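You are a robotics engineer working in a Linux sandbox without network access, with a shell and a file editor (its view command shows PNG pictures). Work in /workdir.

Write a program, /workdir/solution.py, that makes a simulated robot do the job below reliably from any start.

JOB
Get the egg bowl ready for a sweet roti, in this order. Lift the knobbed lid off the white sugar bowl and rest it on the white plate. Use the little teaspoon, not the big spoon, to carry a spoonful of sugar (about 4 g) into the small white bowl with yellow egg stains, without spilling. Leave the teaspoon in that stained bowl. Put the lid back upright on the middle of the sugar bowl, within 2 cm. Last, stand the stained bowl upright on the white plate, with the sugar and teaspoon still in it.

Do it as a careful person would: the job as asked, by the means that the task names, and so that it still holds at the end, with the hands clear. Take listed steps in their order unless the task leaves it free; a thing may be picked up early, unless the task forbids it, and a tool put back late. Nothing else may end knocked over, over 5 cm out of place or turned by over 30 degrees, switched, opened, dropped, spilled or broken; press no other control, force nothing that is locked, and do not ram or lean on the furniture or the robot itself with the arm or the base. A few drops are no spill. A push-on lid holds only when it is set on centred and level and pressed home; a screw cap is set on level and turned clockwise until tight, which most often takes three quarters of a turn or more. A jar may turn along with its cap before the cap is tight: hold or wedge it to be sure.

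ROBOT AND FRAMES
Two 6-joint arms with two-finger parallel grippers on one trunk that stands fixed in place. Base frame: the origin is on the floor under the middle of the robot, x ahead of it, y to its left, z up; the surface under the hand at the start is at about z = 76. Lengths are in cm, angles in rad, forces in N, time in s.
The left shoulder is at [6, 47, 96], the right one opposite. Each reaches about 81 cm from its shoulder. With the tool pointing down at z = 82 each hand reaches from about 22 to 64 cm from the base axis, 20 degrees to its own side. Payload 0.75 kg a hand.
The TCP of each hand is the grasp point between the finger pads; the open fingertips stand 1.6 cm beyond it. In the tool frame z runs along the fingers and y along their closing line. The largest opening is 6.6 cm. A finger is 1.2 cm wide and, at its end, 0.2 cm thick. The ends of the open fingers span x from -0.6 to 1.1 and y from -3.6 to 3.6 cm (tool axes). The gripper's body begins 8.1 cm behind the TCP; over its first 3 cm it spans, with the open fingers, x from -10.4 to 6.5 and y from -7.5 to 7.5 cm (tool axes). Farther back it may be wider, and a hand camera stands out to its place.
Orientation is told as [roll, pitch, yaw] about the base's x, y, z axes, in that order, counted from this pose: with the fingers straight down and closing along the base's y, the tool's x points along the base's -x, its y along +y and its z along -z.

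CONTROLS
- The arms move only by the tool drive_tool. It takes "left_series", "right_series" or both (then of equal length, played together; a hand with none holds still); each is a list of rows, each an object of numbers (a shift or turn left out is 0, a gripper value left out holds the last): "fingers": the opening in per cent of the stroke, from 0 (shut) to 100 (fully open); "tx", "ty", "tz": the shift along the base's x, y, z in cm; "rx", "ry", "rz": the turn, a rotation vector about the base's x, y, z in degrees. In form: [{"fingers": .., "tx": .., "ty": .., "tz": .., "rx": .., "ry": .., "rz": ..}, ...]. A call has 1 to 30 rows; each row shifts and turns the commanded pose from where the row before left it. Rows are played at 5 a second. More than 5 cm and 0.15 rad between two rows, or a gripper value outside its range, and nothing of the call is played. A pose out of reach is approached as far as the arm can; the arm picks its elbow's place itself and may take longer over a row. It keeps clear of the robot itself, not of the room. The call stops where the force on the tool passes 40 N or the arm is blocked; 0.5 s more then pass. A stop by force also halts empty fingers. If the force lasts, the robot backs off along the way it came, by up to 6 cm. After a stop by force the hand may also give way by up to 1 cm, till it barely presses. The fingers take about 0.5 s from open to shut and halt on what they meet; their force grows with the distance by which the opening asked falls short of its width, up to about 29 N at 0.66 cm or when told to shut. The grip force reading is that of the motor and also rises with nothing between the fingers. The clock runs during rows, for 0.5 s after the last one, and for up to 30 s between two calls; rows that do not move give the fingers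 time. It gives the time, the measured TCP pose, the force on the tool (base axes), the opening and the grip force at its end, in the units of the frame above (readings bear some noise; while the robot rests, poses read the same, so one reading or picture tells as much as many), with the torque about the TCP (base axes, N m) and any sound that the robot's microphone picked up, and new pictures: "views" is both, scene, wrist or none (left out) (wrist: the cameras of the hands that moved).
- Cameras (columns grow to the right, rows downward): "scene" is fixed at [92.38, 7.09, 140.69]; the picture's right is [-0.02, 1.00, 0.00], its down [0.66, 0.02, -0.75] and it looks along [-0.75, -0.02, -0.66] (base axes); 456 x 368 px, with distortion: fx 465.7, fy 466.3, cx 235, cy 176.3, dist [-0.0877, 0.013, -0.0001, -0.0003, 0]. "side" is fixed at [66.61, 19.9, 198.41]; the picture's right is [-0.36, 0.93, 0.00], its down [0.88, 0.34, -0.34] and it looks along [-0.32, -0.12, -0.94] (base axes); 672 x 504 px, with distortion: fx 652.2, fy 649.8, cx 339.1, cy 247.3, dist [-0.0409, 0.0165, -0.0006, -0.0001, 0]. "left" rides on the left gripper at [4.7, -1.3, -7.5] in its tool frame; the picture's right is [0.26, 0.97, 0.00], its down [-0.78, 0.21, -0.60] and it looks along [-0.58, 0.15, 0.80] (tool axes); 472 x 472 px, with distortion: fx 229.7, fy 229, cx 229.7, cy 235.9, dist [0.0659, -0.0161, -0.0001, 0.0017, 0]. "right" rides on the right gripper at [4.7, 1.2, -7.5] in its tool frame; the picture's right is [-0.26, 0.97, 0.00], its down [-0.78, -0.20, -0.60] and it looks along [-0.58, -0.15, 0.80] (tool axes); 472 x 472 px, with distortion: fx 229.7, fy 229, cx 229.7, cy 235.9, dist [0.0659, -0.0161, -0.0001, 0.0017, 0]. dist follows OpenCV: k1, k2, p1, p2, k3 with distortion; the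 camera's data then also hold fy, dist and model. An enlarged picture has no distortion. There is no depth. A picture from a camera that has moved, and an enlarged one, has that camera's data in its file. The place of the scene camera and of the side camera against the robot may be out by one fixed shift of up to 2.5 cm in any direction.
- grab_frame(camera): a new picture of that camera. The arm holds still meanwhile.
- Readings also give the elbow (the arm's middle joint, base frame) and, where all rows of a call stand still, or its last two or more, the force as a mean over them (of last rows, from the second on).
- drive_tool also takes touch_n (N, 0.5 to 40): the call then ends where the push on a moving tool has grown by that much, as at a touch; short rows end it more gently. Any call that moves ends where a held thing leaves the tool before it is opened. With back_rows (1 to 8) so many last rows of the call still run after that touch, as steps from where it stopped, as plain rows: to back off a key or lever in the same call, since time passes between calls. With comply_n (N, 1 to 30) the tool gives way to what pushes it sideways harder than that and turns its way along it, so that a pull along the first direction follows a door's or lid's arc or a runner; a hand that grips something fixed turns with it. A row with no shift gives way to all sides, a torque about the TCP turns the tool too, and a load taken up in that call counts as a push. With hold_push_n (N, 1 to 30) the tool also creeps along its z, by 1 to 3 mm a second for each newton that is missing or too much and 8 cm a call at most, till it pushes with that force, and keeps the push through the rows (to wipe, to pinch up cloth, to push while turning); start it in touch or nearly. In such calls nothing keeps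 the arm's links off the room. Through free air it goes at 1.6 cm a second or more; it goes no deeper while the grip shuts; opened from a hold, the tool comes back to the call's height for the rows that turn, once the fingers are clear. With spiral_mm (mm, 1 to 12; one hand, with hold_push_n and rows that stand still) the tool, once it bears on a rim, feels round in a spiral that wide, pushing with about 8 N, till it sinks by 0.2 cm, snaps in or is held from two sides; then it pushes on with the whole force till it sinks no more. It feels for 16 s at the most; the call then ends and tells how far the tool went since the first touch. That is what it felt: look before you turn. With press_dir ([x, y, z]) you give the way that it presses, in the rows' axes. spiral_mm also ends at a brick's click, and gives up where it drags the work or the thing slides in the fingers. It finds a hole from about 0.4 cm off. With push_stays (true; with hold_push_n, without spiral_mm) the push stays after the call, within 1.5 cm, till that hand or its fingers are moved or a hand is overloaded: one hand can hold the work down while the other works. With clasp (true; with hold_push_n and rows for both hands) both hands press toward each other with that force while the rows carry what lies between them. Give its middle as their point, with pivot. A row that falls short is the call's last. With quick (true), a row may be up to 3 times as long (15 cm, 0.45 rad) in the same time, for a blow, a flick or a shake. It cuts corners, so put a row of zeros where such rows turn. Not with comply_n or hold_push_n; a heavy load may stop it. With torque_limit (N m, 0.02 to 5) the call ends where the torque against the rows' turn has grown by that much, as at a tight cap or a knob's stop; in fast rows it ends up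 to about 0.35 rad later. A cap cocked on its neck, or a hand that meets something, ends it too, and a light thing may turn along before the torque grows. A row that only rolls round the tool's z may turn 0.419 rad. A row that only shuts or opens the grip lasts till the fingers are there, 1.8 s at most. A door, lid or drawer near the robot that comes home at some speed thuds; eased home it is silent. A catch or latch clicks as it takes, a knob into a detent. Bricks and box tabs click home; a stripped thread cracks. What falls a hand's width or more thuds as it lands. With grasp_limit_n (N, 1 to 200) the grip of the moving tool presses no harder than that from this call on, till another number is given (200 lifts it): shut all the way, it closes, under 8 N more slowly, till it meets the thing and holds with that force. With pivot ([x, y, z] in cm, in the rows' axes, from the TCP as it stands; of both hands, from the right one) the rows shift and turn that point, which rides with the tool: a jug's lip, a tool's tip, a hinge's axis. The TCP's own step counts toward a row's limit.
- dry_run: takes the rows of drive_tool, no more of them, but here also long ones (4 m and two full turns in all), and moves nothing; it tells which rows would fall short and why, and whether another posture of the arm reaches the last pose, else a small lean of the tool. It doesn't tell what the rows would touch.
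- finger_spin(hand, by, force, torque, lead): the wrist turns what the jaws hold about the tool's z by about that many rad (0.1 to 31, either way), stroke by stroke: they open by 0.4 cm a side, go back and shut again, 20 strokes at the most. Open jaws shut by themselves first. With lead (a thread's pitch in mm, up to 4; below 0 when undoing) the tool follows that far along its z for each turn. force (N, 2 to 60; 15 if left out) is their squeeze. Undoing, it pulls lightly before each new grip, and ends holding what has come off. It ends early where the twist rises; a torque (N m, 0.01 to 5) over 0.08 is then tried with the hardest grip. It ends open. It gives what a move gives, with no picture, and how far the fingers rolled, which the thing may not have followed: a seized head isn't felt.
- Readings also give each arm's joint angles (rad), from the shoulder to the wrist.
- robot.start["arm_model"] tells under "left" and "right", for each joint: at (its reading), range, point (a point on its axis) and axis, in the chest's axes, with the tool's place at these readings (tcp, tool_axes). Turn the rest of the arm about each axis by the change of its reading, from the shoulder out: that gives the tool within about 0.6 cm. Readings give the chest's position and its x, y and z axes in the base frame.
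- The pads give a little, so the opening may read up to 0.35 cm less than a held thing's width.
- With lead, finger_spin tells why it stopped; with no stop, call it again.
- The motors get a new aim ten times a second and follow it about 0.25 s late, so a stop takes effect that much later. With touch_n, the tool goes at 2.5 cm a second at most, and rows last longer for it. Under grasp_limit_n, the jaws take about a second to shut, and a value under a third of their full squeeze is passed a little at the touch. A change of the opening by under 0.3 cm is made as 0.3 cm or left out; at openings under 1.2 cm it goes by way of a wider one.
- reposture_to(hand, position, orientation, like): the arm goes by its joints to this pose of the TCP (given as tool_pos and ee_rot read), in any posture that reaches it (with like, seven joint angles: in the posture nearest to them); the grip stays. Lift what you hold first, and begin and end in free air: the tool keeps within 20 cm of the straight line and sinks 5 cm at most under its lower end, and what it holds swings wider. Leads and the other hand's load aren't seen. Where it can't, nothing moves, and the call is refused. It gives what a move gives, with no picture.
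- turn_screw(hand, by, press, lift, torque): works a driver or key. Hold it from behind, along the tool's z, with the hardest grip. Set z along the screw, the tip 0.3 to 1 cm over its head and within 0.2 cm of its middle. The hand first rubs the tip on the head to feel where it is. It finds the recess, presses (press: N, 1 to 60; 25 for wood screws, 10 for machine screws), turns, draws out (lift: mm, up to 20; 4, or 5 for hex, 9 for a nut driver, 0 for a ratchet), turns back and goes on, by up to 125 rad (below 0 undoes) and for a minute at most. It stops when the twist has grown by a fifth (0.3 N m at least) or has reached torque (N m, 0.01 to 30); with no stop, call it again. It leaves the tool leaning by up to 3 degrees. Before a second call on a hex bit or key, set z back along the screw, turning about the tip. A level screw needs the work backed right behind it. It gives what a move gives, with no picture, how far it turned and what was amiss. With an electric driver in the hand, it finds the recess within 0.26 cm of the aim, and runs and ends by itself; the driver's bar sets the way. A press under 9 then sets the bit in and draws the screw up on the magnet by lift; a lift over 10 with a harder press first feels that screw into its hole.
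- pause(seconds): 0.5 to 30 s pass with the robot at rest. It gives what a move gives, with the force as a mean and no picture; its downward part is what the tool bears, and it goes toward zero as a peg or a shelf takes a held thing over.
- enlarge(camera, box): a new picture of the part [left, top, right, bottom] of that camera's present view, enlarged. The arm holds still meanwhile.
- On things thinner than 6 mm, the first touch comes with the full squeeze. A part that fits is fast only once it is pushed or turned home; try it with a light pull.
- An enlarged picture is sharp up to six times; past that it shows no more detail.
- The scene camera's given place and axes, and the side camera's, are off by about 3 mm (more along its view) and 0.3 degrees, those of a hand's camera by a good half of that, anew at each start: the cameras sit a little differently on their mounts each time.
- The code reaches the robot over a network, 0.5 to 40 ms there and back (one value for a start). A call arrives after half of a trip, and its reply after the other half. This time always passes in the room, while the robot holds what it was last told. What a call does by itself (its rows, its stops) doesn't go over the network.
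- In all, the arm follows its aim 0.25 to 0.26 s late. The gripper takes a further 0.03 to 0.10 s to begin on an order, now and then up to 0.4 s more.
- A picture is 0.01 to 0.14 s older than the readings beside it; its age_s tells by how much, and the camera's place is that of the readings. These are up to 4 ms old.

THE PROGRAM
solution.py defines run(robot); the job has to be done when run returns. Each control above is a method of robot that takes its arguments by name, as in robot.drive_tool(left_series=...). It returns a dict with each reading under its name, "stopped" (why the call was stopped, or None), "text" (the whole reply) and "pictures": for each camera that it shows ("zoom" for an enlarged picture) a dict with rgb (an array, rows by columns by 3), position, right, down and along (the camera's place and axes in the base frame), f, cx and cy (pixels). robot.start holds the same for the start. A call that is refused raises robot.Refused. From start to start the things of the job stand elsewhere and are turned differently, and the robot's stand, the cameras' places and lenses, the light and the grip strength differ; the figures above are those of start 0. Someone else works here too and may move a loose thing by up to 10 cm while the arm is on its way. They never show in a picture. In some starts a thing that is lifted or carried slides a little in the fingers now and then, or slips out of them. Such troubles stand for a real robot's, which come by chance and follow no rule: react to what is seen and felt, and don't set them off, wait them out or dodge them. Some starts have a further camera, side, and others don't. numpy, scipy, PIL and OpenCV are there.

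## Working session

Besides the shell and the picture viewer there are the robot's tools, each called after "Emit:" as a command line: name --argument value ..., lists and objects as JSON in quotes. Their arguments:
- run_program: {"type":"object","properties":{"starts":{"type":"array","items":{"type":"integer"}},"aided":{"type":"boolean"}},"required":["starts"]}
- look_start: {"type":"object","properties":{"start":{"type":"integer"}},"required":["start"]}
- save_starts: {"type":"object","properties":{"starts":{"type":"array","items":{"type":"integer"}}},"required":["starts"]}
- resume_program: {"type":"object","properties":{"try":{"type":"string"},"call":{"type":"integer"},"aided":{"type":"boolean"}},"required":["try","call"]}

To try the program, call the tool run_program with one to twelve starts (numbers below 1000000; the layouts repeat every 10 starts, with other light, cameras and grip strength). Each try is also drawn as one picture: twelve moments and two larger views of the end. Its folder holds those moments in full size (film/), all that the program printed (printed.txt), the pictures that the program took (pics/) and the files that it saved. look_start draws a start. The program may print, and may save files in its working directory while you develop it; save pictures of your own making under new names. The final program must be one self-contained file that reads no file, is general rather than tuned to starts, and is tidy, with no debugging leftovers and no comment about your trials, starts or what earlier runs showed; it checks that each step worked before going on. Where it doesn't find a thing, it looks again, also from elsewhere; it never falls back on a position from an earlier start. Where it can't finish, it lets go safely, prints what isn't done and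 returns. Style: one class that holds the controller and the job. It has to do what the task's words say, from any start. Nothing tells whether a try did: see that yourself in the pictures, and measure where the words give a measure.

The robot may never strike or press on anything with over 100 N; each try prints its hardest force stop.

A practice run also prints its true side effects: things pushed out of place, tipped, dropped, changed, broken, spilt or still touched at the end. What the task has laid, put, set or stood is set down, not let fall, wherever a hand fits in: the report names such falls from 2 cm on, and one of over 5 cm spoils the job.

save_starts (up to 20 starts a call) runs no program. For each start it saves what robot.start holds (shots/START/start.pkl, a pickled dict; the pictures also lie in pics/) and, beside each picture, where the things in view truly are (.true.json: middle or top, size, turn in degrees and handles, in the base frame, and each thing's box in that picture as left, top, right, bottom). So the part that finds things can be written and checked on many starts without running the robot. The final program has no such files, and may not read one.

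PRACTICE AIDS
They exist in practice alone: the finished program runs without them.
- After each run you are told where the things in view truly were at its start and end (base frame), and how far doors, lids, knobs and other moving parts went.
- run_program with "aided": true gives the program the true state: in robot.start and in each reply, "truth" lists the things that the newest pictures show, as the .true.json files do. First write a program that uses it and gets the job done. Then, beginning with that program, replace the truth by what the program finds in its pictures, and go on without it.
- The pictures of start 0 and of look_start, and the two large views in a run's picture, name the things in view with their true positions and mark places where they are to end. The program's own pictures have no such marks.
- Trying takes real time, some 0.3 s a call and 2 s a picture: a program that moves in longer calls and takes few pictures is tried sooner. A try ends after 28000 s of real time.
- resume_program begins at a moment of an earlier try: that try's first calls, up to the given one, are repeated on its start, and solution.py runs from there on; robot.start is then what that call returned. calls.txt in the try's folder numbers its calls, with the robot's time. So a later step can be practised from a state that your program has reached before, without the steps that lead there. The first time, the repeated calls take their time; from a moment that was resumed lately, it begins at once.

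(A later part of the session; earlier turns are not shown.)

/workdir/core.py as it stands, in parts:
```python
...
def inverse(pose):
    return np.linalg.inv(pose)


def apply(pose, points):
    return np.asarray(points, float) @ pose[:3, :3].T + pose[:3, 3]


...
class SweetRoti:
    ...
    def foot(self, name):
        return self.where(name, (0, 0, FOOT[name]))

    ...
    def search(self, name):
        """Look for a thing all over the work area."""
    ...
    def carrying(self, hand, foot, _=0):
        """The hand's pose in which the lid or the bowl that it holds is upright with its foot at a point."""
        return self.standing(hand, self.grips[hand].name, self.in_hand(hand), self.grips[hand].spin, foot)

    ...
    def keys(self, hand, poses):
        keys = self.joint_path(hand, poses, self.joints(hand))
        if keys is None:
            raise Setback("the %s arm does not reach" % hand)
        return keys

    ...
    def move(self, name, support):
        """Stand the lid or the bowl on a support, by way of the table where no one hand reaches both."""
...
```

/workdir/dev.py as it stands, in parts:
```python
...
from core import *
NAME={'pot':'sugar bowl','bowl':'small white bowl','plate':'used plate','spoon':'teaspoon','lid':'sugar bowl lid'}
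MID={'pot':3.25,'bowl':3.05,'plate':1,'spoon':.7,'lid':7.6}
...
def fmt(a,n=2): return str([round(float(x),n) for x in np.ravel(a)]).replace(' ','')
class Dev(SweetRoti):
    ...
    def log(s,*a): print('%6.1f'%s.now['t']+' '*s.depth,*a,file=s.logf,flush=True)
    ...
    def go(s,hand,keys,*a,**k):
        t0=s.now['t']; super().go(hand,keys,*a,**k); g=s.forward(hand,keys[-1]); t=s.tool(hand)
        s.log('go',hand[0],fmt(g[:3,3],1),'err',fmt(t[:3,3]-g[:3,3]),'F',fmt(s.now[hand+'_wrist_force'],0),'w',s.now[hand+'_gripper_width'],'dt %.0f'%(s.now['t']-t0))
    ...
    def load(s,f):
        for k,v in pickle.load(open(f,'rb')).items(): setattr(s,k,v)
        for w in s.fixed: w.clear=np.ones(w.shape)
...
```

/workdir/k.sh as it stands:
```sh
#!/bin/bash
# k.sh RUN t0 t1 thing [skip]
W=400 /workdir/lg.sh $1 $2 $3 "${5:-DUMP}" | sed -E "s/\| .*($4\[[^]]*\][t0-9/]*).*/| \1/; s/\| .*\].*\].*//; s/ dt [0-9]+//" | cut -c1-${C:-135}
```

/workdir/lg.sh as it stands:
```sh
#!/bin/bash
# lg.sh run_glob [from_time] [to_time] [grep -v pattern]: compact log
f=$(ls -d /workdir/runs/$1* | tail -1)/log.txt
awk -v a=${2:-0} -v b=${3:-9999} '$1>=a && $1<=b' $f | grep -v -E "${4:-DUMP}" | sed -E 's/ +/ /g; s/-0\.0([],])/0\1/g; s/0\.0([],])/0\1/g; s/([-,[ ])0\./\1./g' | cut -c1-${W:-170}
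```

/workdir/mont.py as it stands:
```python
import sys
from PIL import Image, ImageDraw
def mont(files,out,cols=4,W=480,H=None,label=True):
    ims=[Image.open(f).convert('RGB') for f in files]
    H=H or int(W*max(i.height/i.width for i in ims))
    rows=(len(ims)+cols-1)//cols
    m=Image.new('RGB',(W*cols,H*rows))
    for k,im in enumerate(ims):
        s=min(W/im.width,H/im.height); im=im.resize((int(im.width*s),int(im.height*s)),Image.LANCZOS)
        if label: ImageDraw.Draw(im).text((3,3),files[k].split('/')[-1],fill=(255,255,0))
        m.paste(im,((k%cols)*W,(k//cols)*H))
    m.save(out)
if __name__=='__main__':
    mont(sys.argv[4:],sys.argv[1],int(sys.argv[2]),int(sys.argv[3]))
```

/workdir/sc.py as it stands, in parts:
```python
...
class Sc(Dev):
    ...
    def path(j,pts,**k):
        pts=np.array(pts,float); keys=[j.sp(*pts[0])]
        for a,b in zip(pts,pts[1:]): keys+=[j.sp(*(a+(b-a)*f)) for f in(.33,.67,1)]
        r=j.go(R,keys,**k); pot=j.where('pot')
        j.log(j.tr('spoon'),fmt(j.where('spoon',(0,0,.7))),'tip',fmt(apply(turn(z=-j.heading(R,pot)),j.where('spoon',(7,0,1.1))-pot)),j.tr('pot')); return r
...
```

```bash
cd /workdir && ./k.sh 028_start64 78 109 spoon | head -30; cd runs/028_start64; python3 ../../mont.py ../../pics/a.png 4 450 o041* o042* o044* o045* o049* o050* o052* o053*
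```

```text
 78.5 go r [32.9,-19.7,79.2] err [.04,-.01,-.16] F [9.0,13.0,-7.0] w 2.06
 78.5 obs 38 right -pot .86/11 spoon .42/109 st 2.1 | spoon[-.7,.1,0]t0/18
 80.9 go r [32.3,-21.5,78.7] err [-.06,.03,-.11] F [10,13.0,-7.0] w 2.06
 82.1 go r [32.3,-21.5,78.3] err [-.03,.07,.07] F [-8.0,-10,4.0] w 2.06
 83.2 go r [32.3,-21.5,78.0] err [.07,.16,.08] F [-1.0,0,6.0] w 2.06
 84.4 go r [32.3,-21.5,77.8] err [.07,.18,.18] F [1.0,1.0,5.0] w 2.06
 85.5 go r [32.3,-21.5,77.6] err [.06,.04,.07] F [-2.0,-4.0,5.0] w 2.06
 86.7 go r [32.3,-21.5,77.4] err [.05,.03,.2] F [-6.0,-7.0,10] w 2.06
 87.6 go r [32.3,-21.5,77.7] err [-.06,-.07,.04] F [0,-2.0,-6.0] w 2.06
 89.0 grip r 0 .5
 97.7 go r [38.6,-3.3,78.9] err [-.11,-.14,-.08] F [2.0,4.0,5.0] w .5
 97.7 obs 39 right -plate .97/1 spoon .52/43 st .7 | spoon[-.6,.1,-.1]t1/19
 99.2 go r [38.6,-3.3,78.6] err [-.07,-.13,0] F [-11.0,-15.0,2.0] w .5
 100.5 go r [38.6,-3.3,77.7] err [.05,.05,.18] F [-10,-14.0,6.0] w .5
 101.9 grip r 1.8 1.81
 103.6 go r [37.9,-3.7,81.1] err [-.08,-.09,0] F [11.0,15.0,-7.0] w 1.81
 105.2 go r [37.5,-4.7,87.4] err [-.16,-.15,.02] F [3.0,5.0,-8.0] w 1.81
 106.1 grip r 6.6 6.57
 106.1 obs 40 scene bowl .95/122 pot .92/23 plate .98/19 spoon .61/140 st .5 | spoon[-.5,.2,0]t0/18
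 106.1 > pick right spoon [-2.8,.73]
 106.1 > sight_in right
```

View /workdir/pics/a.png

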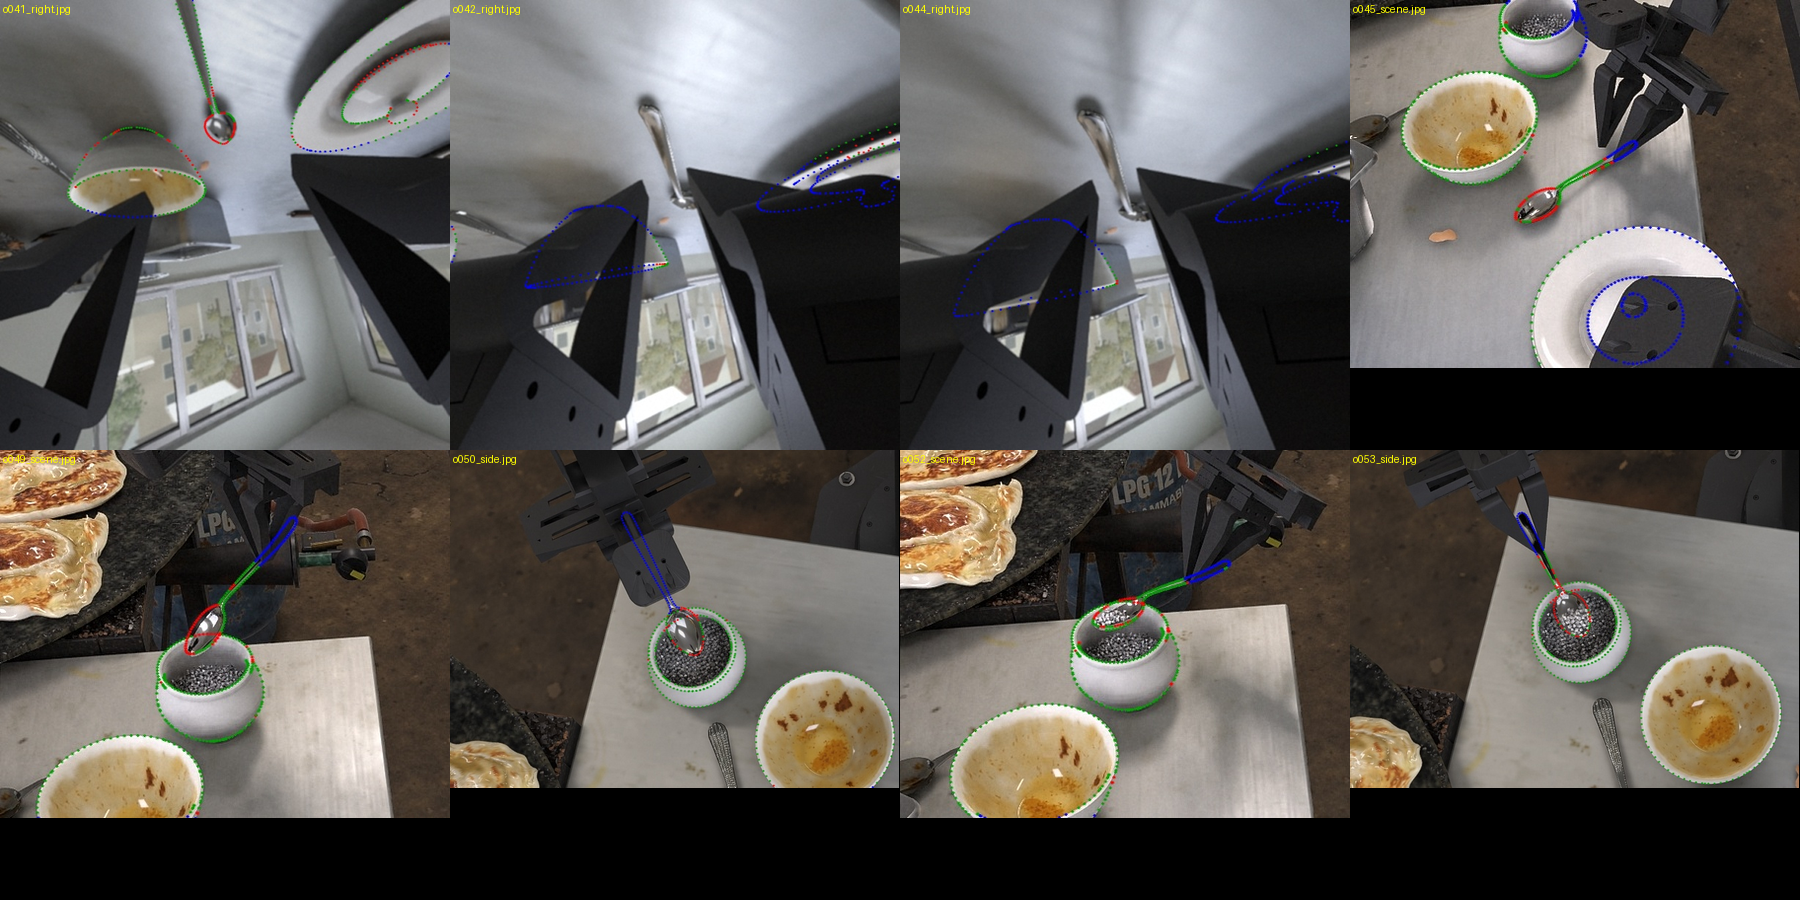

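```bash
cd /workdir && for d in runs/020* runs/026* runs/028*; do echo -n "$(basename $d | cut -c2-3,10-): "; grep -E "obs|> (pick . spoon|pick \w+ spoon|scoop|pour|lay_spoon)" $d/log.txt | sed -E 's/.*> (pick|scoop|pour|lay)[_a-z]* ?.*/\1/; s/.*\| .*spoon\[[^]]*\]t[0-9]+\/([0-9]+).*/\1/; s/.*\| .*spoon\[.*/0/; /obs/d' | uniq | tr '\n' ' ' | sed -E 's/lay.*//' | cut -c1-150; echo; done | grep -v '^$'; python3 - <<'E'
import json,glob
for n in range(20):
    f=glob.glob('/workdir/shots/%d/pics/*scene.true.json'%n)[0]; d=json.load(open(f)); d=d if isinstance(d,list) else d.get('things',d)
    print([t.get('tilt') for t in d if t['name']=='teaspoon'],end=' ')
E
```

```text
2033: 0 pick 0 18 pick 18 scoop 18 26 38 20 pour 20 21 
2034: 0 pick 0 4 0 pick 0 scoop 1 21 35 3 pour 3 1 
2036: 0 pick 0 scoop 1 23 38 2 pour 2 
2038: 0 pick 0 1 0 pick 0 scoop 0 16 36 2 pour 2 3 
2039: 0 pick 0 pick 0 scoop 2 21 36 4 pour 4 3 
2041: 0 pick 0 scoop 3 22 37 4 pour 4 
2642: 0 pick 0 scoop 2 22 36 2 pour 2 3 
2643: 0 pick 0 4 5 pick 5 scoop 5 22 36 7 pour 7 5 
2644: 0 pick 0 pick 0 18 5 pick 5 
2645: 0 pick 0 scoop 1 21 36 2 pour 2 1 
2646: 0 pick 0 scoop 0 23 37 3 pour 3 
2647: 0 pick 0 5 pick 5 scoop 4 22 36 6 pour 6 
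2648: 0 pick 0 pick 0 scoop 0 23 37 1 pour 1 
2649: 0 pick 0 6 5 pick 5 scoop 4 21 36 5 pour 5 7 
2650: 0 pick 0 scoop 0 20 34 4 pour 4 3 
2651: 0 pick 0 scoop 1 21 37 2 pour 2 1 
2652: 0 pick 0 scoop 3 21 35 3 pour 3 
2655: 0 pick 0 scoop 2 22 37 3 pour 3 1 
2843: 0 pick 0 1 0 pick 0 scoop 0 18 33 6 pour 6 4 
2844: 0 pick 0 4 0 pick 0 scoop 1 21 35 11 pour 11 5 
2849: 0 pick 0 6 5 pick 5 13 pick 13 scoop 14 26 40 16 pour 16 
2854: 0 pick 0 2 0 pick 0 pick 0 scoop 1 20 35 4 pour 4 
2857: 0 pick 0 8 5 pick 5 scoop 1 21 35 2 pour 2 
2858: 0 pick 0 scoop 0 21 36 1 pour 1 
2863: 0 pick 0 7 0 pick 0 scoop 1 22 37 3 pour 3 
2864: 0 pick 0 1 18 19 18 pick 18 scoop 18 28 40 20 pour 20 40 36 39 37 
[0] [0] [0] [0] [0] [0] [0] [0] [0] [0] [0] [0] [0] [0] [0] [0] [0] [0] [0] [0] 
```

```bash
cd /workdir && ./k.sh 028_start64 56 79 spoon | head -40; ./k.sh 028_start49 128 150 spoon "DUMP| go | grip" | head
```

```text
 56.4 go r [33.4,10.1,82.6] err [.07,.15,.22] F [10,19.0,-7.0] w 3.15
 57.7 go r [33.4,9.9,88.2] err [-.05,-.02,-.03] F [2.0,0,-8.0] w 3.15
 58.7 grip r 6.6 6.59
 58.7 obs 24 right lid .78/68 plate .89/40 st 1.5 | spoon[-.7,.1,0]
 58.7 obs 25 scene bowl .92/79 plate .94/18 st .9 | spoon[-.7,.1,0]
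 58.7 obs 26 scene bowl .92/81 plate .98/18 st .4 | spoon[-.7,.1,0]
 58.7 FIND 27 scene lid False .22/1.0 
 58.7 obs 28 side bowl .95/41 lid .81/81 plate .86/55 spoon .60/18 st 2.2 | spoon[-.6,.2,0]
 58.7 obs 29 scene bowl .92/122 pot .41/158 plate .99/18 st .4 | spoon[-.6,.2,0]
 58.7 > add_sugar
 58.7 obs 30 scene bowl .92/93 pot .89/151 -plate .93/1 st 1.9 | spoon[-.6,.2,0]
 58.7 FIND 31 scene spoon False .25/0.3 
 58.7 obs 32 side bowl .90/47 pot .81/209 -plate .93/13 spoon .64/140 st 1.1 | spoon[-.6,.1,0]
 58.7 > take_spoon
 58.7 obs 33 scene bowl .93/94 pot .89/151 -plate .96/1 st .7 | spoon[-.6,.1,0]
 58.7 FIND 34 scene spoon False .20/0.2 
 58.7 obs 35 side bowl .89/48 pot .83/206 -plate .94/13 spoon .65/140 st .5 | spoon[-.6,0,0]
 58.7 > turn_spoon
 58.7 > pick right spoon [-.6,.3,0,0] 0
 58.7 > sight_in right
 72.2 go r [34.2,-14.4,88.6] err [.17,.33,.13] F [-4.0,-6.0,3.0] w 6.59
 72.2 obs 36 right pot .86/93 spoon .64/125 st 1.5 | spoon[-.5,0,0]
 73.9 grip r 2.0 2.06
 75.6 go r [34.3,-14.1,81.5] err [.1,.21,-.11] F [3.0,4.0,4.0] w 2.06
 75.6 obs 37 right pot .90/25 spoon .29/112 st 1.4 | spoon[-.6,0,0]t0/1
 78.5 go r [32.9,-19.7,79.2] err [.04,-.01,-.16] F [9.0,13.0,-7.0] w 2.06
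 78.5 obs 38 right -pot .86/11 spoon .42/109 st 2.1 | spoon[-.7,.1,0]t0/18
 130.6 SETBACK take_spoon the right arm was stopped: stopped in row 9 (right hand): the held thing left the tool; the commanded pose is
 130.6 PRINT Setback: the right arm was stopped: stopped in row 9 (right hand): the held thing left the tool; the commanded pose is now
 130.6 > regroup
 145.7 obs 36 scene bowl .84/139 lid .86/106 pot .84/126 plate .83/53 spoon .60/145 st 1.2 | spoon[-.4,.2,0]t0/13
 145.7 obs 37 scene bowl .83/139 lid .83/106 pot .77/126 plate .88/75 spoon .65/145 st .7 | spoon[-.4,.2,0]t0/13
 145.7 > add_sugar
 145.7 obs 38 scene bowl .83/139 lid .86/106 pot .82/126 plate .83/53 spoon .59/145 st .5 | spoon[-.4,.2,0]t0/13
 145.7 > take_spoon
 145.7 obs 39 scene bowl .84/139 lid .86/107 pot .83/126 plate .84/53 spoon .59/145 st .3 | spoon[-.4,.2,0]t0/13
 145.7 > pick right spoon [-2.8,.73]
```

```bash
cd /workdir && python3 - <<'E'
import glob,re,numpy as np
for d in sorted(glob.glob('runs/02[068]_*')):
    L=open(d+'/log.txt').read().split('\n'); out=[]; name=None
    for i,l in enumerate(L):
        m=re.search(r'> pick \w+ (\w+)',l)
        if m: name=m.group(1)
        if '> set_down' in l:
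            g=[];w=[]
            for k in L[i+1:]:
                if 'grip' in k or 'SETBACK' in k: break
                m=re.search(r'go . (\[.*?\]).* w ([\d.]+)',k)
                if m: g.append(eval(m.group(1))); w.append(float(m.group(2)))
            if len(g)>2:
                g=np.array(g); dd=g[-2]-g[0]+[0,0,1.6]; out.append('%s[%.1f %.1f %.1f]'%(name[0],*dd))
    print(d[6:8]+d[14:],' '.join(out).replace('0.','.').replace('-.0','0').replace('.0','0'))
E
```

```text
2033 l[.2 0 .4] l[.3 -.4 .3] b[0 -.1 .1]
2034 l[.2 0 0] l[.5 .1 .1] b[0 -.3 .1]
2036 l[.2 -.2 .3] l[.1 -.2 0] b[-.2 -.3 .6]
2038 l[.3 -.1 .2] l[.3 -.1 .1] b[0 .1 .3]
2039 l[.1 0 .1] l[.3 -.4 .1] b[0 0 .2]
2041 l[.1 .2 .2] l[.2 -.2 -.2] b[.2 .1 0]
2642 l[-.1 -.1 .1] l[.1 -.3 0] b[-.1 -.2 -.1]
2643 l[.1 0 .2] l[.4 -.5 -.1] b[.1 -.1 .1]
2644 l[-.1 .1 .1]
2645 l[.4 .1 .2] l[.2 -.5 .3] b[0 -.6 0]
2646 l[.2 0 .2] l[.3 -.3 0] b[-.2 0 .3]
2647 l[.3 .1 .4] l[.4 -.4 -.1] b[.1 .1 0]
2648 l[.3 -.3 .3] l[.4 -.6 .1] b[.1 0 0]
2649 l[0 -.4 .2] l[.7 -10 -.3] b[.2 .2 .8]
2650 l[.1 -.1 0] l[.3 -.3 .1] b[0 0 .1]
2651 l[-.1 -.3 .2] l[.2 -.4 .2] b[.1 -.1 .1]
2652 l[-.2 -.1 .1] l[.1 -.1 -.1] b[.1 0 0]
2655 l[.1 -.1 .3] l[.2 -.1 0] b[.1 0 .1]
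2843 l[.2 0 .3] l[.2 -.3 .1] b[.1 -.1 .1] l[-.1 -.1 -.3]
2844 l[-.3 -.1 .1] l[.1 .1 -.1] b[.3 -.3 .1]
2849 l[0 -.3 .2] l[.1 -.1 .2] b[0 .1 .1]
2854 l[.2 .1 -.1] l[.1 -.1 0] b[0 -.1 0]
2857 l[.1 -.2 .2] l[.2 -.2 .1] b[.2 0 0]
2858 l[0 -.1 .1] l[.3 -.4 -.1] b[-.2 -.3 .1]
2863 l[.3 0 .3] l[.3 -.5 0] b[-.4 .1 1.5]
2864 l[0 .3 .1] l[.4 .3 .6] b[-.1 -.3 .1]
```

```bash
cd /workdir && ls runs/027_start44/film runs/025*/film | head -40 | tr '\n' ' '; ls runs/028_start63/*.pkl; awk '$2>240 && $2<272' runs/028_start63/calls.txt | tr '\n' ';'
```

```text
runs/025_start36/film: 00_226s.png 01_226s.png 02_235s.png 03_235s.png 04_235s.png 05_236s.png 06_236s.png 07_237s.png 08_237s.png 09_237s.png 10_237s.png 11_237s.png  runs/027_start44/film: 00_0s.png 01_6s.png 02_12s.png 03_25s.png 04_31s.png 05_37s.png 06_43s.png 07_49s.png 08_55s.png 09_70s.png 10_76s.png 11_76s.png runs/028_start63/load1.pkl
runs/028_start63/load2.pkl
runs/028_start63/load3.pkl
runs/028_start63/load4.pkl
runs/028_start63/state_01move.pkl
runs/028_start63/state_02add_sugar.pkl
runs/028_start63/state_03scoop.pkl
runs/028_start63/state_04pour.pkl
runs/028_start63/state_05move.pkl
runs/028_start63/state_06move.pkl
runs/028_start63/state_07move.pkl
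runs/028_start63/state_08move.pkl
157 240.1 s drive_tool;158 241.4 s drive_tool;159 242.3 s drive_tool;160 242.3 s grab_frame;161 242.6 s enlarge;162 242.8 s enlarge;163 242.9 s enlarge;164 243.0 s enlarge;165 243.1 s enlarge;166 247.6 s drive_tool;167 247.6 s grab_frame;168 249.2 s drive_tool;169 250.9 s drive_tool;170 250.9 s grab_frame;171 252.5 s drive_tool;172 253.5 s drive_tool;173 253.5 s grab_frame;174 255.3 s drive_tool;175 256.2 s drive_tool;176 257.3 s drive_tool;177 258.4 s drive_tool;178 260.1 s drive_tool;179 264.8 s drive_tool;180 269.3 s drive_tool;181 270.2 s drive_tool;182 270.2 s grab_frame;183 271.0 s enlarge;
```

```bash
cd /workdir && cat > solution.py <<'E'
import sys; sys.path.insert(0,'/workdir')
from dev import *
class Stop(Exception): pass
class Wrap:
    def __init__(s,r): s.r=r; s.job=None; s.start=r.start; s.Refused=r.Refused
    def __getattr__(s,k): return getattr(s.r,k)
    def drive_tool(s,**k):
        j=s.job
        if not j.grips: return s.r.drive_tool(**k)
        rows=k['left_series']
        for i in range(0,len(rows),3):
            o=s.r.drive_tool(left_series=rows[i:i+3],views='scene'); T={t['name']:t for t in o['truth']}; b=T.get('small white bowl'); sp=T.get('teaspoon')
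            tool=j.tool('left',o)
            j.log(o['t'],'w',o['left_gripper_width'],'bowl',fmt(b['centre'],1),b['tilt'],'in tool',fmt(apply(inverse(tool),b['centre'])),'spoon',sp and (fmt(np.subtract(sp['centre'],b['centre']),1),sp['tilt']))
        return o
class D(Dev):
    def watch(s,hand,*a):
        if s.grips: raise Stop
        return super().watch(hand,*a)
def run(robot):
    w=Wrap(robot); j=D(w,'/workdir/runs/028_start63/state_06move.pkl'); w.job=j
    try: j.move('bowl','plate')
    except Stop: pass
E
```

```text
(no output)
```

Emit:
resume_program --try "028_start63" --call 163 --aided true

```text
start 63: the program ran to its end; ended at 273 s after 27 calls; force stops 0; side effects: egg bowl is still touched; picture: runs/029_start63/film.png
truly, at the start (base frame, cm): sugar bowl lid middle [43.0, -15.0, 83.6], turned 90.0 degrees; used plate middle [41.7, 22.0, 77.0], turned 166.0 degrees; teaspoon middle [32.7, -1.9, 76.7], turned -124.0 degrees; sugar bowl middle [43.0, -15.0, 79.2], turned 90.0 degrees; small white bowl middle [49.0, -1.9, 79.1], turned 90.0 degrees; eggshell chip middle [52.0, 6.6, 76.2], turned 90.0 degrees; steel spoon middle [55.4, -8.8, 76.7], turned 27.0 degrees
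truly, at the end (base frame, cm): sugar bowl lid middle [43.1, -15.0, 83.6], turned 95.0 degrees; used plate middle [41.7, 22.0, 77.0], turned 166.0 degrees; teaspoon middle [59.0, -1.2, 76.9], turned -67.0 degrees; sugar bowl middle [43.0, -15.0, 79.2], turned 90.0 degrees; small white bowl middle [42.0, 22.0, 80.0], turned 107.0 degrees; dough ball middle [39.5, 49.1, 78.1]; eggshell chip middle [52.0, 6.6, 76.2], turned 90.0 degrees; dough ball middle [47.9, 49.5, 78.1]; dough ball middle [39.2, 57.6, 78.1]; square steel pan middle [66.0, 7.4, 81.0], turned 56.0 degrees; dough tray middle [43.5, 58.0, 76.9], turned 92.0 degrees; gas knob middle [29.3, -49.3, 66.0], turned to 0.0 degrees (shut 0.0, open 150.0); steel spoon middle [55.6, -8.1, 76.7], turned 23.0 degrees; big-blistered roti middle [62.3, -33.2, 80.4]; steel turner middle [73.0, 56.5, 77.0], turned 87.0 degrees
truly, parts that move: gas knob turns from 0 (shut) to 150 (open) degrees: 0 at the start, 0 to 0 on the way, 0 at the end
```

```bash
cd /workdir && grep "in tool" runs/029_start63/log.txt | cut -c8-150; cat runs/029_start63/printed.txt | tail -5
```

```text
  257.9 w 0.24 bowl [49.1,-1.7,80.0] 4 in tool [0.51,-3.6,4.22] spoon ('[1.9,-3.2,1.5]', 34)
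  259.1 w 0.24 bowl [49.1,-1.2,81.9] 5 in tool [0.54,-3.49,5.3] spoon ('[4.4,-1.6,9.9]', 113)
  260.2 w 0.24 bowl [48.3,0.8,81.9] 5 in tool [0.54,-3.45,5.36] spoon ('[10.7,-2.0,-5.0]', 6)
  261.3 w 0.24 bowl [47.6,3.4,81.8] 5 in tool [0.54,-3.42,5.43] spoon ('[11.4,-4.6,-4.9]', 6)
  262.4 w 0.24 bowl [46.9,5.8,81.8] 5 in tool [0.48,-3.58,5.26] spoon ('[12.1,-7.0,-4.9]', 6)
  263.5 w 0.24 bowl [46.4,7.5,81.8] 5 in tool [0.45,-3.58,5.37] spoon ('[12.6,-8.7,-4.9]', 6)
  264.4 w 0.24 bowl [46.3,7.8,81.8] 4 in tool [0.54,-3.56,5.38] spoon ('[12.7,-9.0,-4.9]', 6)
  265.6 w 0.24 bowl [46.0,8.7,81.8] 5 in tool [0.49,-3.55,5.27] spoon ('[13.0,-9.9,-4.9]', 6)
  266.7 w 0.24 bowl [45.3,11.0,81.9] 4 in tool [0.46,-3.5,5.34] spoon ('[13.7,-12.2,-5.0]', 6)
  267.8 w 0.24 bowl [44.4,14.2,81.8] 4 in tool [0.34,-3.59,5.37] spoon ('[14.6,-15.4,-4.9]', 6)
  268.9 w 0.24 bowl [43.2,17.7,81.9] 4 in tool [0.3,-3.57,5.37] spoon ('[15.8,-18.9,-5.0]', 6)
  270.0 w 0.24 bowl [42.4,20.6,81.4] 5 in tool [0.4,-3.57,5.98] spoon ('[16.6,-21.8,-4.5]', 6)
  271.1 w 0.24 bowl [42.0,22.1,80.6] 5 in tool [0.3,-3.44,6.0] spoon ('[17.0,-23.3,-3.7]', 6)
  272.1 w 0.24 bowl [42.0,22.1,80.0] 5 in tool [0.34,-3.47,6.0] spoon ('[17.0,-23.3,-3.1]', 6)
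  273.0 w 0.24 bowl [42.0,22.0,80.0] 5 in tool [0.26,-3.47,6.06] spoon ('[17.0,-23.2,-3.1]', 6)
```

```bash
cd /workdir && cat > solution.py <<'E'
import sys; sys.path.insert(0,'/workdir')
from dev import *
class Stop(Exception): pass
class Wrap:
    def __init__(s,r): s.r=r; s.job=None; s.start=r.start; s.Refused=r.Refused
    def __getattr__(s,k): return getattr(s.r,k)
    def show(s,o):
        j=s.job; T={t['name']:t for t in o['truth']}; b=T.get('small white bowl'); sp=T.get('teaspoon'); r=o if 'left_joint angles' in o else s.last; s.last=r
        j.log(o.get('t'),'w',r['left_gripper_width'],fmt(r['left_wrist_force'],0),'bowl',fmt(b['centre'],1),b['tilt'],'in tool',fmt(apply(inverse(j.tool('left',r)),b['centre'])),'spoon',sp and (fmt(np.subtract(sp['centre'],b['centre']),1),sp['tilt']))
    def drive_tool(s,**k):
        j=s.job
        if not j.grips: return s.r.drive_tool(**k)
        rows=k['left_series']
        s.show(s.r.drive_tool(left_series=rows[:5],views='scene'))
        for i in range(14): s.show(s.r.grab_frame(camera='scene'))
        s.show(s.r.drive_tool(left_series=rows[5:7],views='scene'))
        for i in range(10): s.show(s.r.grab_frame(camera='scene'))
        raise Stop
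def run(robot):
    w=Wrap(robot); j=Dev(w,'/workdir/runs/028_start63/state_06move.pkl'); w.job=j
    try: j.move('bowl','plate')
    except Stop: pass
E
```

```text
(no output)
```

Emit:
resume_program --try "028_start63" --call 163 --aided true

```text
start 63: the program ran to its end; ended at 259 s after 38 calls; force stops 0; side effects: egg bowl is still touched; picture: runs/030_start63/film.png
truly, at the start (base frame, cm): sugar bowl lid middle [43.0, -15.0, 83.6], turned 90.0 degrees; used plate middle [41.7, 22.0, 77.0], turned 166.0 degrees; teaspoon middle [32.7, -1.9, 76.7], turned -124.0 degrees; sugar bowl middle [43.0, -15.0, 79.2], turned 90.0 degrees; small white bowl middle [49.0, -1.9, 79.1], turned 90.0 degrees; eggshell chip middle [52.0, 6.6, 76.2], turned 90.0 degrees; steel spoon middle [55.4, -8.8, 76.7], turned 27.0 degrees
truly, at the end (base frame, cm): sugar bowl lid middle [43.1, -15.0, 83.6], turned 95.0 degrees; used plate middle [41.7, 22.0, 77.0], turned 166.0 degrees; teaspoon middle [50.8, -3.6, 84.5], turned 114.0 degrees; sugar bowl middle [43.0, -15.0, 79.2], turned 90.0 degrees; small white bowl middle [48.8, -0.3, 82.9], turned 94.0 degrees; eggshell chip middle [52.0, 6.6, 76.2], turned 90.0 degrees; steel spoon middle [55.4, -8.8, 76.7], turned 27.0 degrees; square steel pan middle [66.0, 7.4, 81.0], turned 56.0 degrees; egg middle [82.2, -1.0, 78.5], turned -61.0 degrees; gas knob middle [29.3, -49.3, 66.0], turned to 0.0 degrees (shut 0.0, open 150.0); fried dough scrap middle [76.6, -18.1, 79.8], turned 90.0 degrees; egg middle [81.2, -9.0, 78.5], turned -46.0 degrees; egg middle [84.2, -5.1, 78.5], turned -116.0 degrees; big-blistered roti middle [62.3, -33.2, 80.4]; egg middle [85.9, 3.1, 78.5], turned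 -93.0 degrees; dough crumb middle [83.0, 18.5, 76.1], turned 90.0 degrees
truly, parts that move: gas knob turns from 0 (shut) to 150 (open) degrees: 0 at the start, 0 to 0 on the way, 0 at the end
```

```bash
cd /workdir && grep "in tool" runs/030_start63/log.txt | cut -c8-150; cat runs/030_start63/printed.txt | tail -5
```

```text
  258.3 w 0.24 [12.0,-14.0,-8.0] bowl [49.1,-1.6,82.8] 4 in tool [0.52,-3.53,4.25] spoon ('[2.0,-3.2,1.6]', 35)
  None w 0.24 [12.0,-14.0,-8.0] bowl [49.1,-1.6,82.8] 4 in tool [0.52,-3.53,4.25] spoon ('[2.0,-3.2,1.6]', 35)
  None w 0.24 [12.0,-14.0,-8.0] bowl [49.1,-1.6,82.8] 4 in tool [0.52,-3.53,4.25] spoon ('[2.0,-3.2,1.6]', 35)
  None w 0.24 [12.0,-14.0,-8.0] bowl [49.1,-1.6,82.8] 4 in tool [0.52,-3.53,4.25] spoon ('[2.0,-3.2,1.6]', 35)
  None w 0.24 [12.0,-14.0,-8.0] bowl [49.1,-1.6,82.8] 4 in tool [0.52,-3.53,4.25] spoon ('[2.0,-3.2,1.6]', 35)
  None w 0.24 [12.0,-14.0,-8.0] bowl [49.1,-1.6,82.8] 4 in tool [0.52,-3.53,4.25] spoon ('[2.0,-3.2,1.6]', 35)
  None w 0.24 [12.0,-14.0,-8.0] bowl [49.1,-1.6,82.8] 4 in tool [0.52,-3.53,4.25] spoon ('[2.0,-3.2,1.6]', 35)
  None w 0.24 [12.0,-14.0,-8.0] bowl [49.1,-1.6,82.8] 4 in tool [0.52,-3.53,4.25] spoon ('[2.0,-3.2,1.6]', 35)
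  None w 0.24 [12.0,-14.0,-8.0] bowl [49.1,-1.6,82.8] 4 in tool [0.52,-3.53,4.25] spoon ('[2.0,-3.2,1.6]', 35)
  None w 0.24 [12.0,-14.0,-8.0] bowl [49.1,-1.6,82.8] 4 in tool [0.52,-3.53,4.25] spoon ('[2.0,-3.2,1.6]', 34)
  None w 0.24 [12.0,-14.0,-8.0] bowl [49.1,-1.6,82.8] 4 in tool [0.52,-3.53,4.25] spoon ('[2.0,-3.2,1.6]', 34)
  None w 0.24 [12.0,-14.0,-8.0] bowl [49.1,-1.6,82.8] 4 in tool [0.52,-3.53,4.25] spoon ('[2.0,-3.2,1.6]', 34)
  None w 0.24 [12.0,-14.0,-8.0] bowl [49.1,-1.6,82.8] 4 in tool [0.52,-3.53,4.25] spoon ('[2.0,-3.2,1.6]', 34)
  None w 0.24 [12.0,-14.0,-8.0] bowl [49.1,-1.6,82.8] 4 in tool [0.52,-3.53,4.25] spoon ('[2.0,-3.2,1.6]', 34)
  None w 0.24 [12.0,-14.0,-8.0] bowl [49.1,-1.6,82.8] 4 in tool [0.52,-3.53,4.25] spoon ('[2.0,-3.2,1.6]', 34)
  259.3 w 0.24 [17.0,-21.0,-5.0] bowl [48.8,-0.4,82.9] 4 in tool [0.44,-3.54,4.32] spoon ('[2.0,-3.2,1.6]', 34)
  None w 0.24 [17.0,-21.0,-5.0] bowl [48.8,-0.3,82.9] 4 in tool [0.37,-3.47,4.3] spoon ('[2.0,-3.3,1.6]', 34)
  None w 0.24 [17.0,-21.0,-5.0] bowl [48.8,-0.3,82.9] 4 in tool [0.37,-3.47,4.3] spoon ('[2.0,-3.3,1.6]', 34)
  None w 0.24 [17.0,-21.0,-5.0] bowl [48.8,-0.3,82.9] 4 in tool [0.37,-3.47,4.3] spoon ('[2.0,-3.3,1.6]', 34)
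  None w 0.24 [17.0,-21.0,-5.0] bowl [48.8,-0.3,82.9] 4 in tool [0.37,-3.47,4.3] spoon ('[2.0,-3.3,1.6]', 34)
  None w 0.24 [17.0,-21.0,-5.0] bowl [48.8,-0.3,82.9] 4 in tool [0.37,-3.47,4.3] spoon ('[2.0,-3.3,1.6]', 34)
  None w 0.24 [17.0,-21.0,-5.0] bowl [48.8,-0.3,82.9] 4 in tool [0.37,-3.47,4.3] spoon ('[2.0,-3.3,1.6]', 34)
  None w 0.24 [17.0,-21.0,-5.0] bowl [48.8,-0.3,82.9] 4 in tool [0.37,-3.47,4.3] spoon ('[2.0,-3.3,1.6]', 34)
  None w 0.24 [17.0,-21.0,-5.0] bowl [48.8,-0.3,82.9] 4 in tool [0.37,-3.47,4.3] spoon ('[2.0,-3.3,1.6]', 34)
  None w 0.24 [17.0,-21.0,-5.0] bowl [48.8,-0.3,82.9] 4 in tool [0.37,-3.47,4.3] spoon ('[2.0,-3.3,1.6]', 34)
  None w 0.24 [17.0,-21.0,-5.0] bowl [48.8,-0.3,82.9] 4 in tool [0.37,-3.47,4.3] spoon ('[2.0,-3.3,1.6]', 34)
```

```bash
cd /workdir && cat > solution.py <<'E'
import sys; sys.path.insert(0,'/workdir')
from dev import *
CFG=json.load(open('/workdir/cfg.json'))
class Stop(Exception): pass
class Wrap:
    def __init__(s,r): s.r=r; s.job=None; s.start=r.start; s.Refused=r.Refused
    def __getattr__(s,k): return getattr(s.r,k)
    def drive_tool(s,**k):
        j=s.job
        if k.get('left_series',[{}])[0].get('fingers')==0 and CFG.get('force'): k['grasp_limit_n']=CFG['force']
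        if not j.grips: return s.r.drive_tool(**k)
        rows=k['left_series']; n=CFG.get('n',3)
        for i in range(0,len(rows),n):
            o=s.r.drive_tool(left_series=rows[i:i+n],views='scene'); T={t['name']:t for t in o['truth']}; b=T.get('small white bowl'); sp=T.get('teaspoon')
            tool=j.tool('left',o)
            j.log(o['t'],'w',o['left_gripper_width'],o['left_gripper_force'],'z',b['centre'][2],b['tilt'],'in tool',fmt(apply(inverse(tool),b['centre']),1),sp and (fmt(np.subtract(sp['centre'],b['centre']),1),sp['tilt']),[l for l in o['text'].split('\n') if 'sound' in l or 'hear' in l])
        return o
class D(Dev):
    def watch(s,hand,*a):
        if s.grips: raise Stop
        return super().watch(hand,*a)
def run(robot):
    w=Wrap(robot); j=D(w,'/workdir/runs/028_start63/state_06move.pkl'); w.job=j
    try: j.move('bowl','plate')
    except Stop: pass
E
echo '{"force":13}' > cfg.json
```

```text
(no output)
```

Emit:
resume_program --try "028_start63" --call 163 --aided true

```text
start 63: the program ran to its end; ended at 276 s after 28 calls; force stops 0; side effects: egg bowl is still touched; picture: runs/031_start63/film.png
truly, at the start (base frame, cm): sugar bowl lid middle [43.0, -15.0, 83.6], turned 90.0 degrees; used plate middle [41.7, 22.0, 77.0], turned 166.0 degrees; teaspoon middle [32.7, -1.9, 76.7], turned -124.0 degrees; sugar bowl middle [43.0, -15.0, 79.2], turned 90.0 degrees; small white bowl middle [49.0, -1.9, 79.1], turned 90.0 degrees; eggshell chip middle [52.0, 6.6, 76.2], turned 90.0 degrees; steel spoon middle [55.4, -8.8, 76.7], turned 27.0 degrees
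truly, at the end (base frame, cm): sugar bowl lid middle [43.1, -15.0, 83.6], turned 95.0 degrees; used plate middle [41.7, 22.0, 77.0], turned 166.0 degrees; teaspoon middle [44.8, 20.1, 83.3], turned 132.0 degrees; sugar bowl middle [43.0, -15.0, 79.2], turned 90.0 degrees; small white bowl middle [41.8, 22.2, 81.8], turned 107.0 degrees; dough ball middle [39.5, 49.1, 78.1]; eggshell chip middle [52.0, 6.6, 76.2], turned 90.0 degrees; dough ball middle [47.9, 49.5, 78.1]; dough ball middle [39.2, 57.6, 78.1]; square steel pan middle [66.0, 7.4, 81.0], turned 56.0 degrees; dough tray middle [43.5, 58.0, 76.9], turned 92.0 degrees; gas knob middle [29.3, -49.3, 66.0], turned to 0.0 degrees (shut 0.0, open 150.0); steel spoon middle [55.4, -8.8, 76.7], turned 27.0 degrees; big-blistered roti middle [62.3, -33.2, 80.4]; steel turner middle [73.0, 56.5, 77.0], turned 87.0 degrees
truly, parts that move: gas knob turns from 0 (shut) to 150 (open) degrees: 0 at the start, 0 to 0 on the way, 0 at the end
```

```bash
cd /workdir && grep "in tool" runs/031_start63/log.txt | cut -c8-150; cat runs/031_start63/printed.txt | tail -5
```

```text
  260.7 w 0.26 13.9 z 80.4 5 in tool [0.6,-3.6,4.1] ('[2.4,-2.9,1.5]', 33) []
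  261.8 w 0.26 14.6 z 82.9 5 in tool [0.5,-3.6,4.1] ('[2.4,-2.8,1.5]', 33) []
  262.9 w 0.26 13.8 z 82.8 5 in tool [0.5,-3.5,4.2] ('[2.5,-2.8,1.5]', 33) []
  264.0 w 0.26 14.2 z 82.8 5 in tool [0.6,-3.5,4.3] ('[2.5,-2.7,1.5]', 33) []
  265.1 w 0.26 13.8 z 82.8 5 in tool [0.4,-3.5,4.2] ('[2.6,-2.7,1.5]', 33) []
  266.3 w 0.26 14.2 z 82.8 5 in tool [0.5,-3.5,4.2] ('[2.6,-2.7,1.5]', 33) []
  267.2 w 0.26 14.0 z 82.8 5 in tool [0.5,-3.7,4.2] ('[2.6,-2.6,1.5]', 33) []
  268.3 w 0.26 14.4 z 82.9 5 in tool [0.5,-3.5,4.2] ('[2.6,-2.6,1.5]', 33) []
  269.4 w 0.26 14.7 z 82.9 5 in tool [0.5,-3.6,4.2] ('[2.7,-2.5,1.5]', 33) []
  270.5 w 0.26 14.2 z 82.9 5 in tool [0.4,-3.6,4.3] ('[2.8,-2.4,1.5]', 33) []
  271.6 w 0.26 14.4 z 83.0 5 in tool [0.4,-3.6,4.2] ('[2.9,-2.4,1.5]', 33) []
  272.8 w 0.26 14.0 z 83.0 5 in tool [0.4,-3.6,4.2] ('[3.0,-2.2,1.5]', 33) []
  273.9 w 0.26 14.3 z 82.2 5 in tool [0.2,-3.5,4.3] ('[3.0,-2.2,1.5]', 33) []
  274.8 w 0.26 14.2 z 81.7 5 in tool [0.3,-3.6,4.2] ('[3.0,-2.1,1.5]', 33) []
  275.8 w 0.26 14.4 z 81.8 4 in tool [0.4,-3.6,4.2] ('[3.0,-2.1,1.5]', 33) []
```

```bash
cd /workdir && cat > solution.py <<'E'
import sys; sys.path.insert(0,'/workdir')
from dev import *
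CFG=json.load(open('/workdir/cfg.json'))
class Stop(Exception): pass
class Wrap:
    def __init__(s,r): s.r=r; s.job=None; s.start=r.start; s.Refused=r.Refused; s.last=None
    def __getattr__(s,k): return getattr(s.r,k)
    def drive_tool(s,**k):
        j=s.job
        if k.get('left_series',[{}])[0].get('fingers')==0 and CFG.get('force'): k['grasp_limit_n']=CFG['force']
        if not j.grips: return s.r.drive_tool(**k)
        o=s.r.drive_tool(views='scene',**k); T={t['name']:t for t in o['truth']}; b=T.get('small white bowl'); sp=T.get('teaspoon')
        it=apply(inverse(j.tool('left',o)),b['centre'])
        if s.last is None or abs(it[2]-s.last)>.2 or o['stopped']:
            j.log(o['t'],'w',o['left_gripper_width'],o['left_gripper_force'],'z',b['centre'][2],b['tilt'],'in tool',fmt(it,1),sp and (fmt(np.subtract(sp['centre'],b['centre']),1),sp['tilt']),(o['stopped'] or '')[:60])
        s.last=it[2]
        if it[2]>6 or o['stopped']: raise Stop
        return o
class D(Dev):
    def set_down(s,hand,support):
        p=s.foot('bowl')
        for i in range(CFG.get('reps',24)): s.go(hand,s.keys(hand,[s.carrying(hand,p+[0,0,3.5+2*(i%2)])]),1.0,9)
        raise Stop
def run(robot):
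    w=Wrap(robot); j=D(w,'/workdir/runs/028_start63/state_06move.pkl'); w.job=j
    robot.pause(seconds=CFG.get('wait',.5))
    try: j.move('bowl','plate')
    except Stop: pass
E
echo '{"force":13}' > cfg.json
```

```text
(no output)
```

Emit:
resume_program --try "028_start63" --call 163 --aided true

```text
start 63: the program ran to its end; ended at 291 s after 37 calls; force stops 0; side effects: egg bowl is still touched; picture: runs/032_start63/film.png
truly, at the start (base frame, cm): sugar bowl lid middle [43.0, -15.0, 83.6], turned 90.0 degrees; used plate middle [41.7, 22.0, 77.0], turned 166.0 degrees; teaspoon middle [32.7, -1.9, 76.7], turned -124.0 degrees; sugar bowl middle [43.0, -15.0, 79.2], turned 90.0 degrees; small white bowl middle [49.0, -1.9, 79.1], turned 90.0 degrees; eggshell chip middle [52.0, 6.6, 76.2], turned 90.0 degrees; steel spoon middle [55.4, -8.8, 76.7], turned 27.0 degrees
truly, at the end (base frame, cm): sugar bowl lid middle [43.1, -15.0, 83.6], turned 95.0 degrees; used plate middle [41.7, 22.0, 77.0], turned 166.0 degrees; teaspoon middle [51.5, -4.4, 85.6], turned 119.0 degrees; sugar bowl middle [43.0, -15.0, 79.2], turned 90.0 degrees; small white bowl middle [49.1, -1.5, 84.1], turned 93.0 degrees; eggshell chip middle [52.0, 6.6, 76.2], turned 90.0 degrees; steel spoon middle [55.4, -8.8, 76.7], turned 27.0 degrees; square steel pan middle [66.0, 7.4, 81.0], turned 56.0 degrees; egg middle [82.2, -1.0, 78.5], turned -61.0 degrees; fried dough scrap middle [76.6, -18.1, 79.8], turned 90.0 degrees; gas knob middle [29.3, -49.3, 66.0], turned to 0.0 degrees (shut 0.0, open 150.0); egg middle [81.2, -9.0, 78.5], turned -46.0 degrees; big-blistered roti middle [62.3, -33.2, 80.4]; egg middle [84.2, -5.1, 78.5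], turned -116.0 degrees; egg middle [85.9, 3.1, 78.5], turned -93.0 degrees; dough crumb middle [83.0, 18.5, 76.1], turned 90.0 degrees
truly, parts that move: gas knob turns from 0 (shut) to 150 (open) degrees: 0 at the start, 0 to 0 on the way, 0 at the end
```

```bash
cd /workdir && grep "in tool" runs/032_start63/log.txt | cut -c8-150; cat runs/032_start63/printed.txt | tail -5
```

```text
 260.5 w 0.27 13.9 z 81.7 5 in tool [0.5,-3.6,4.1] ('[2.4,-2.9,1.5]', 33) 
```

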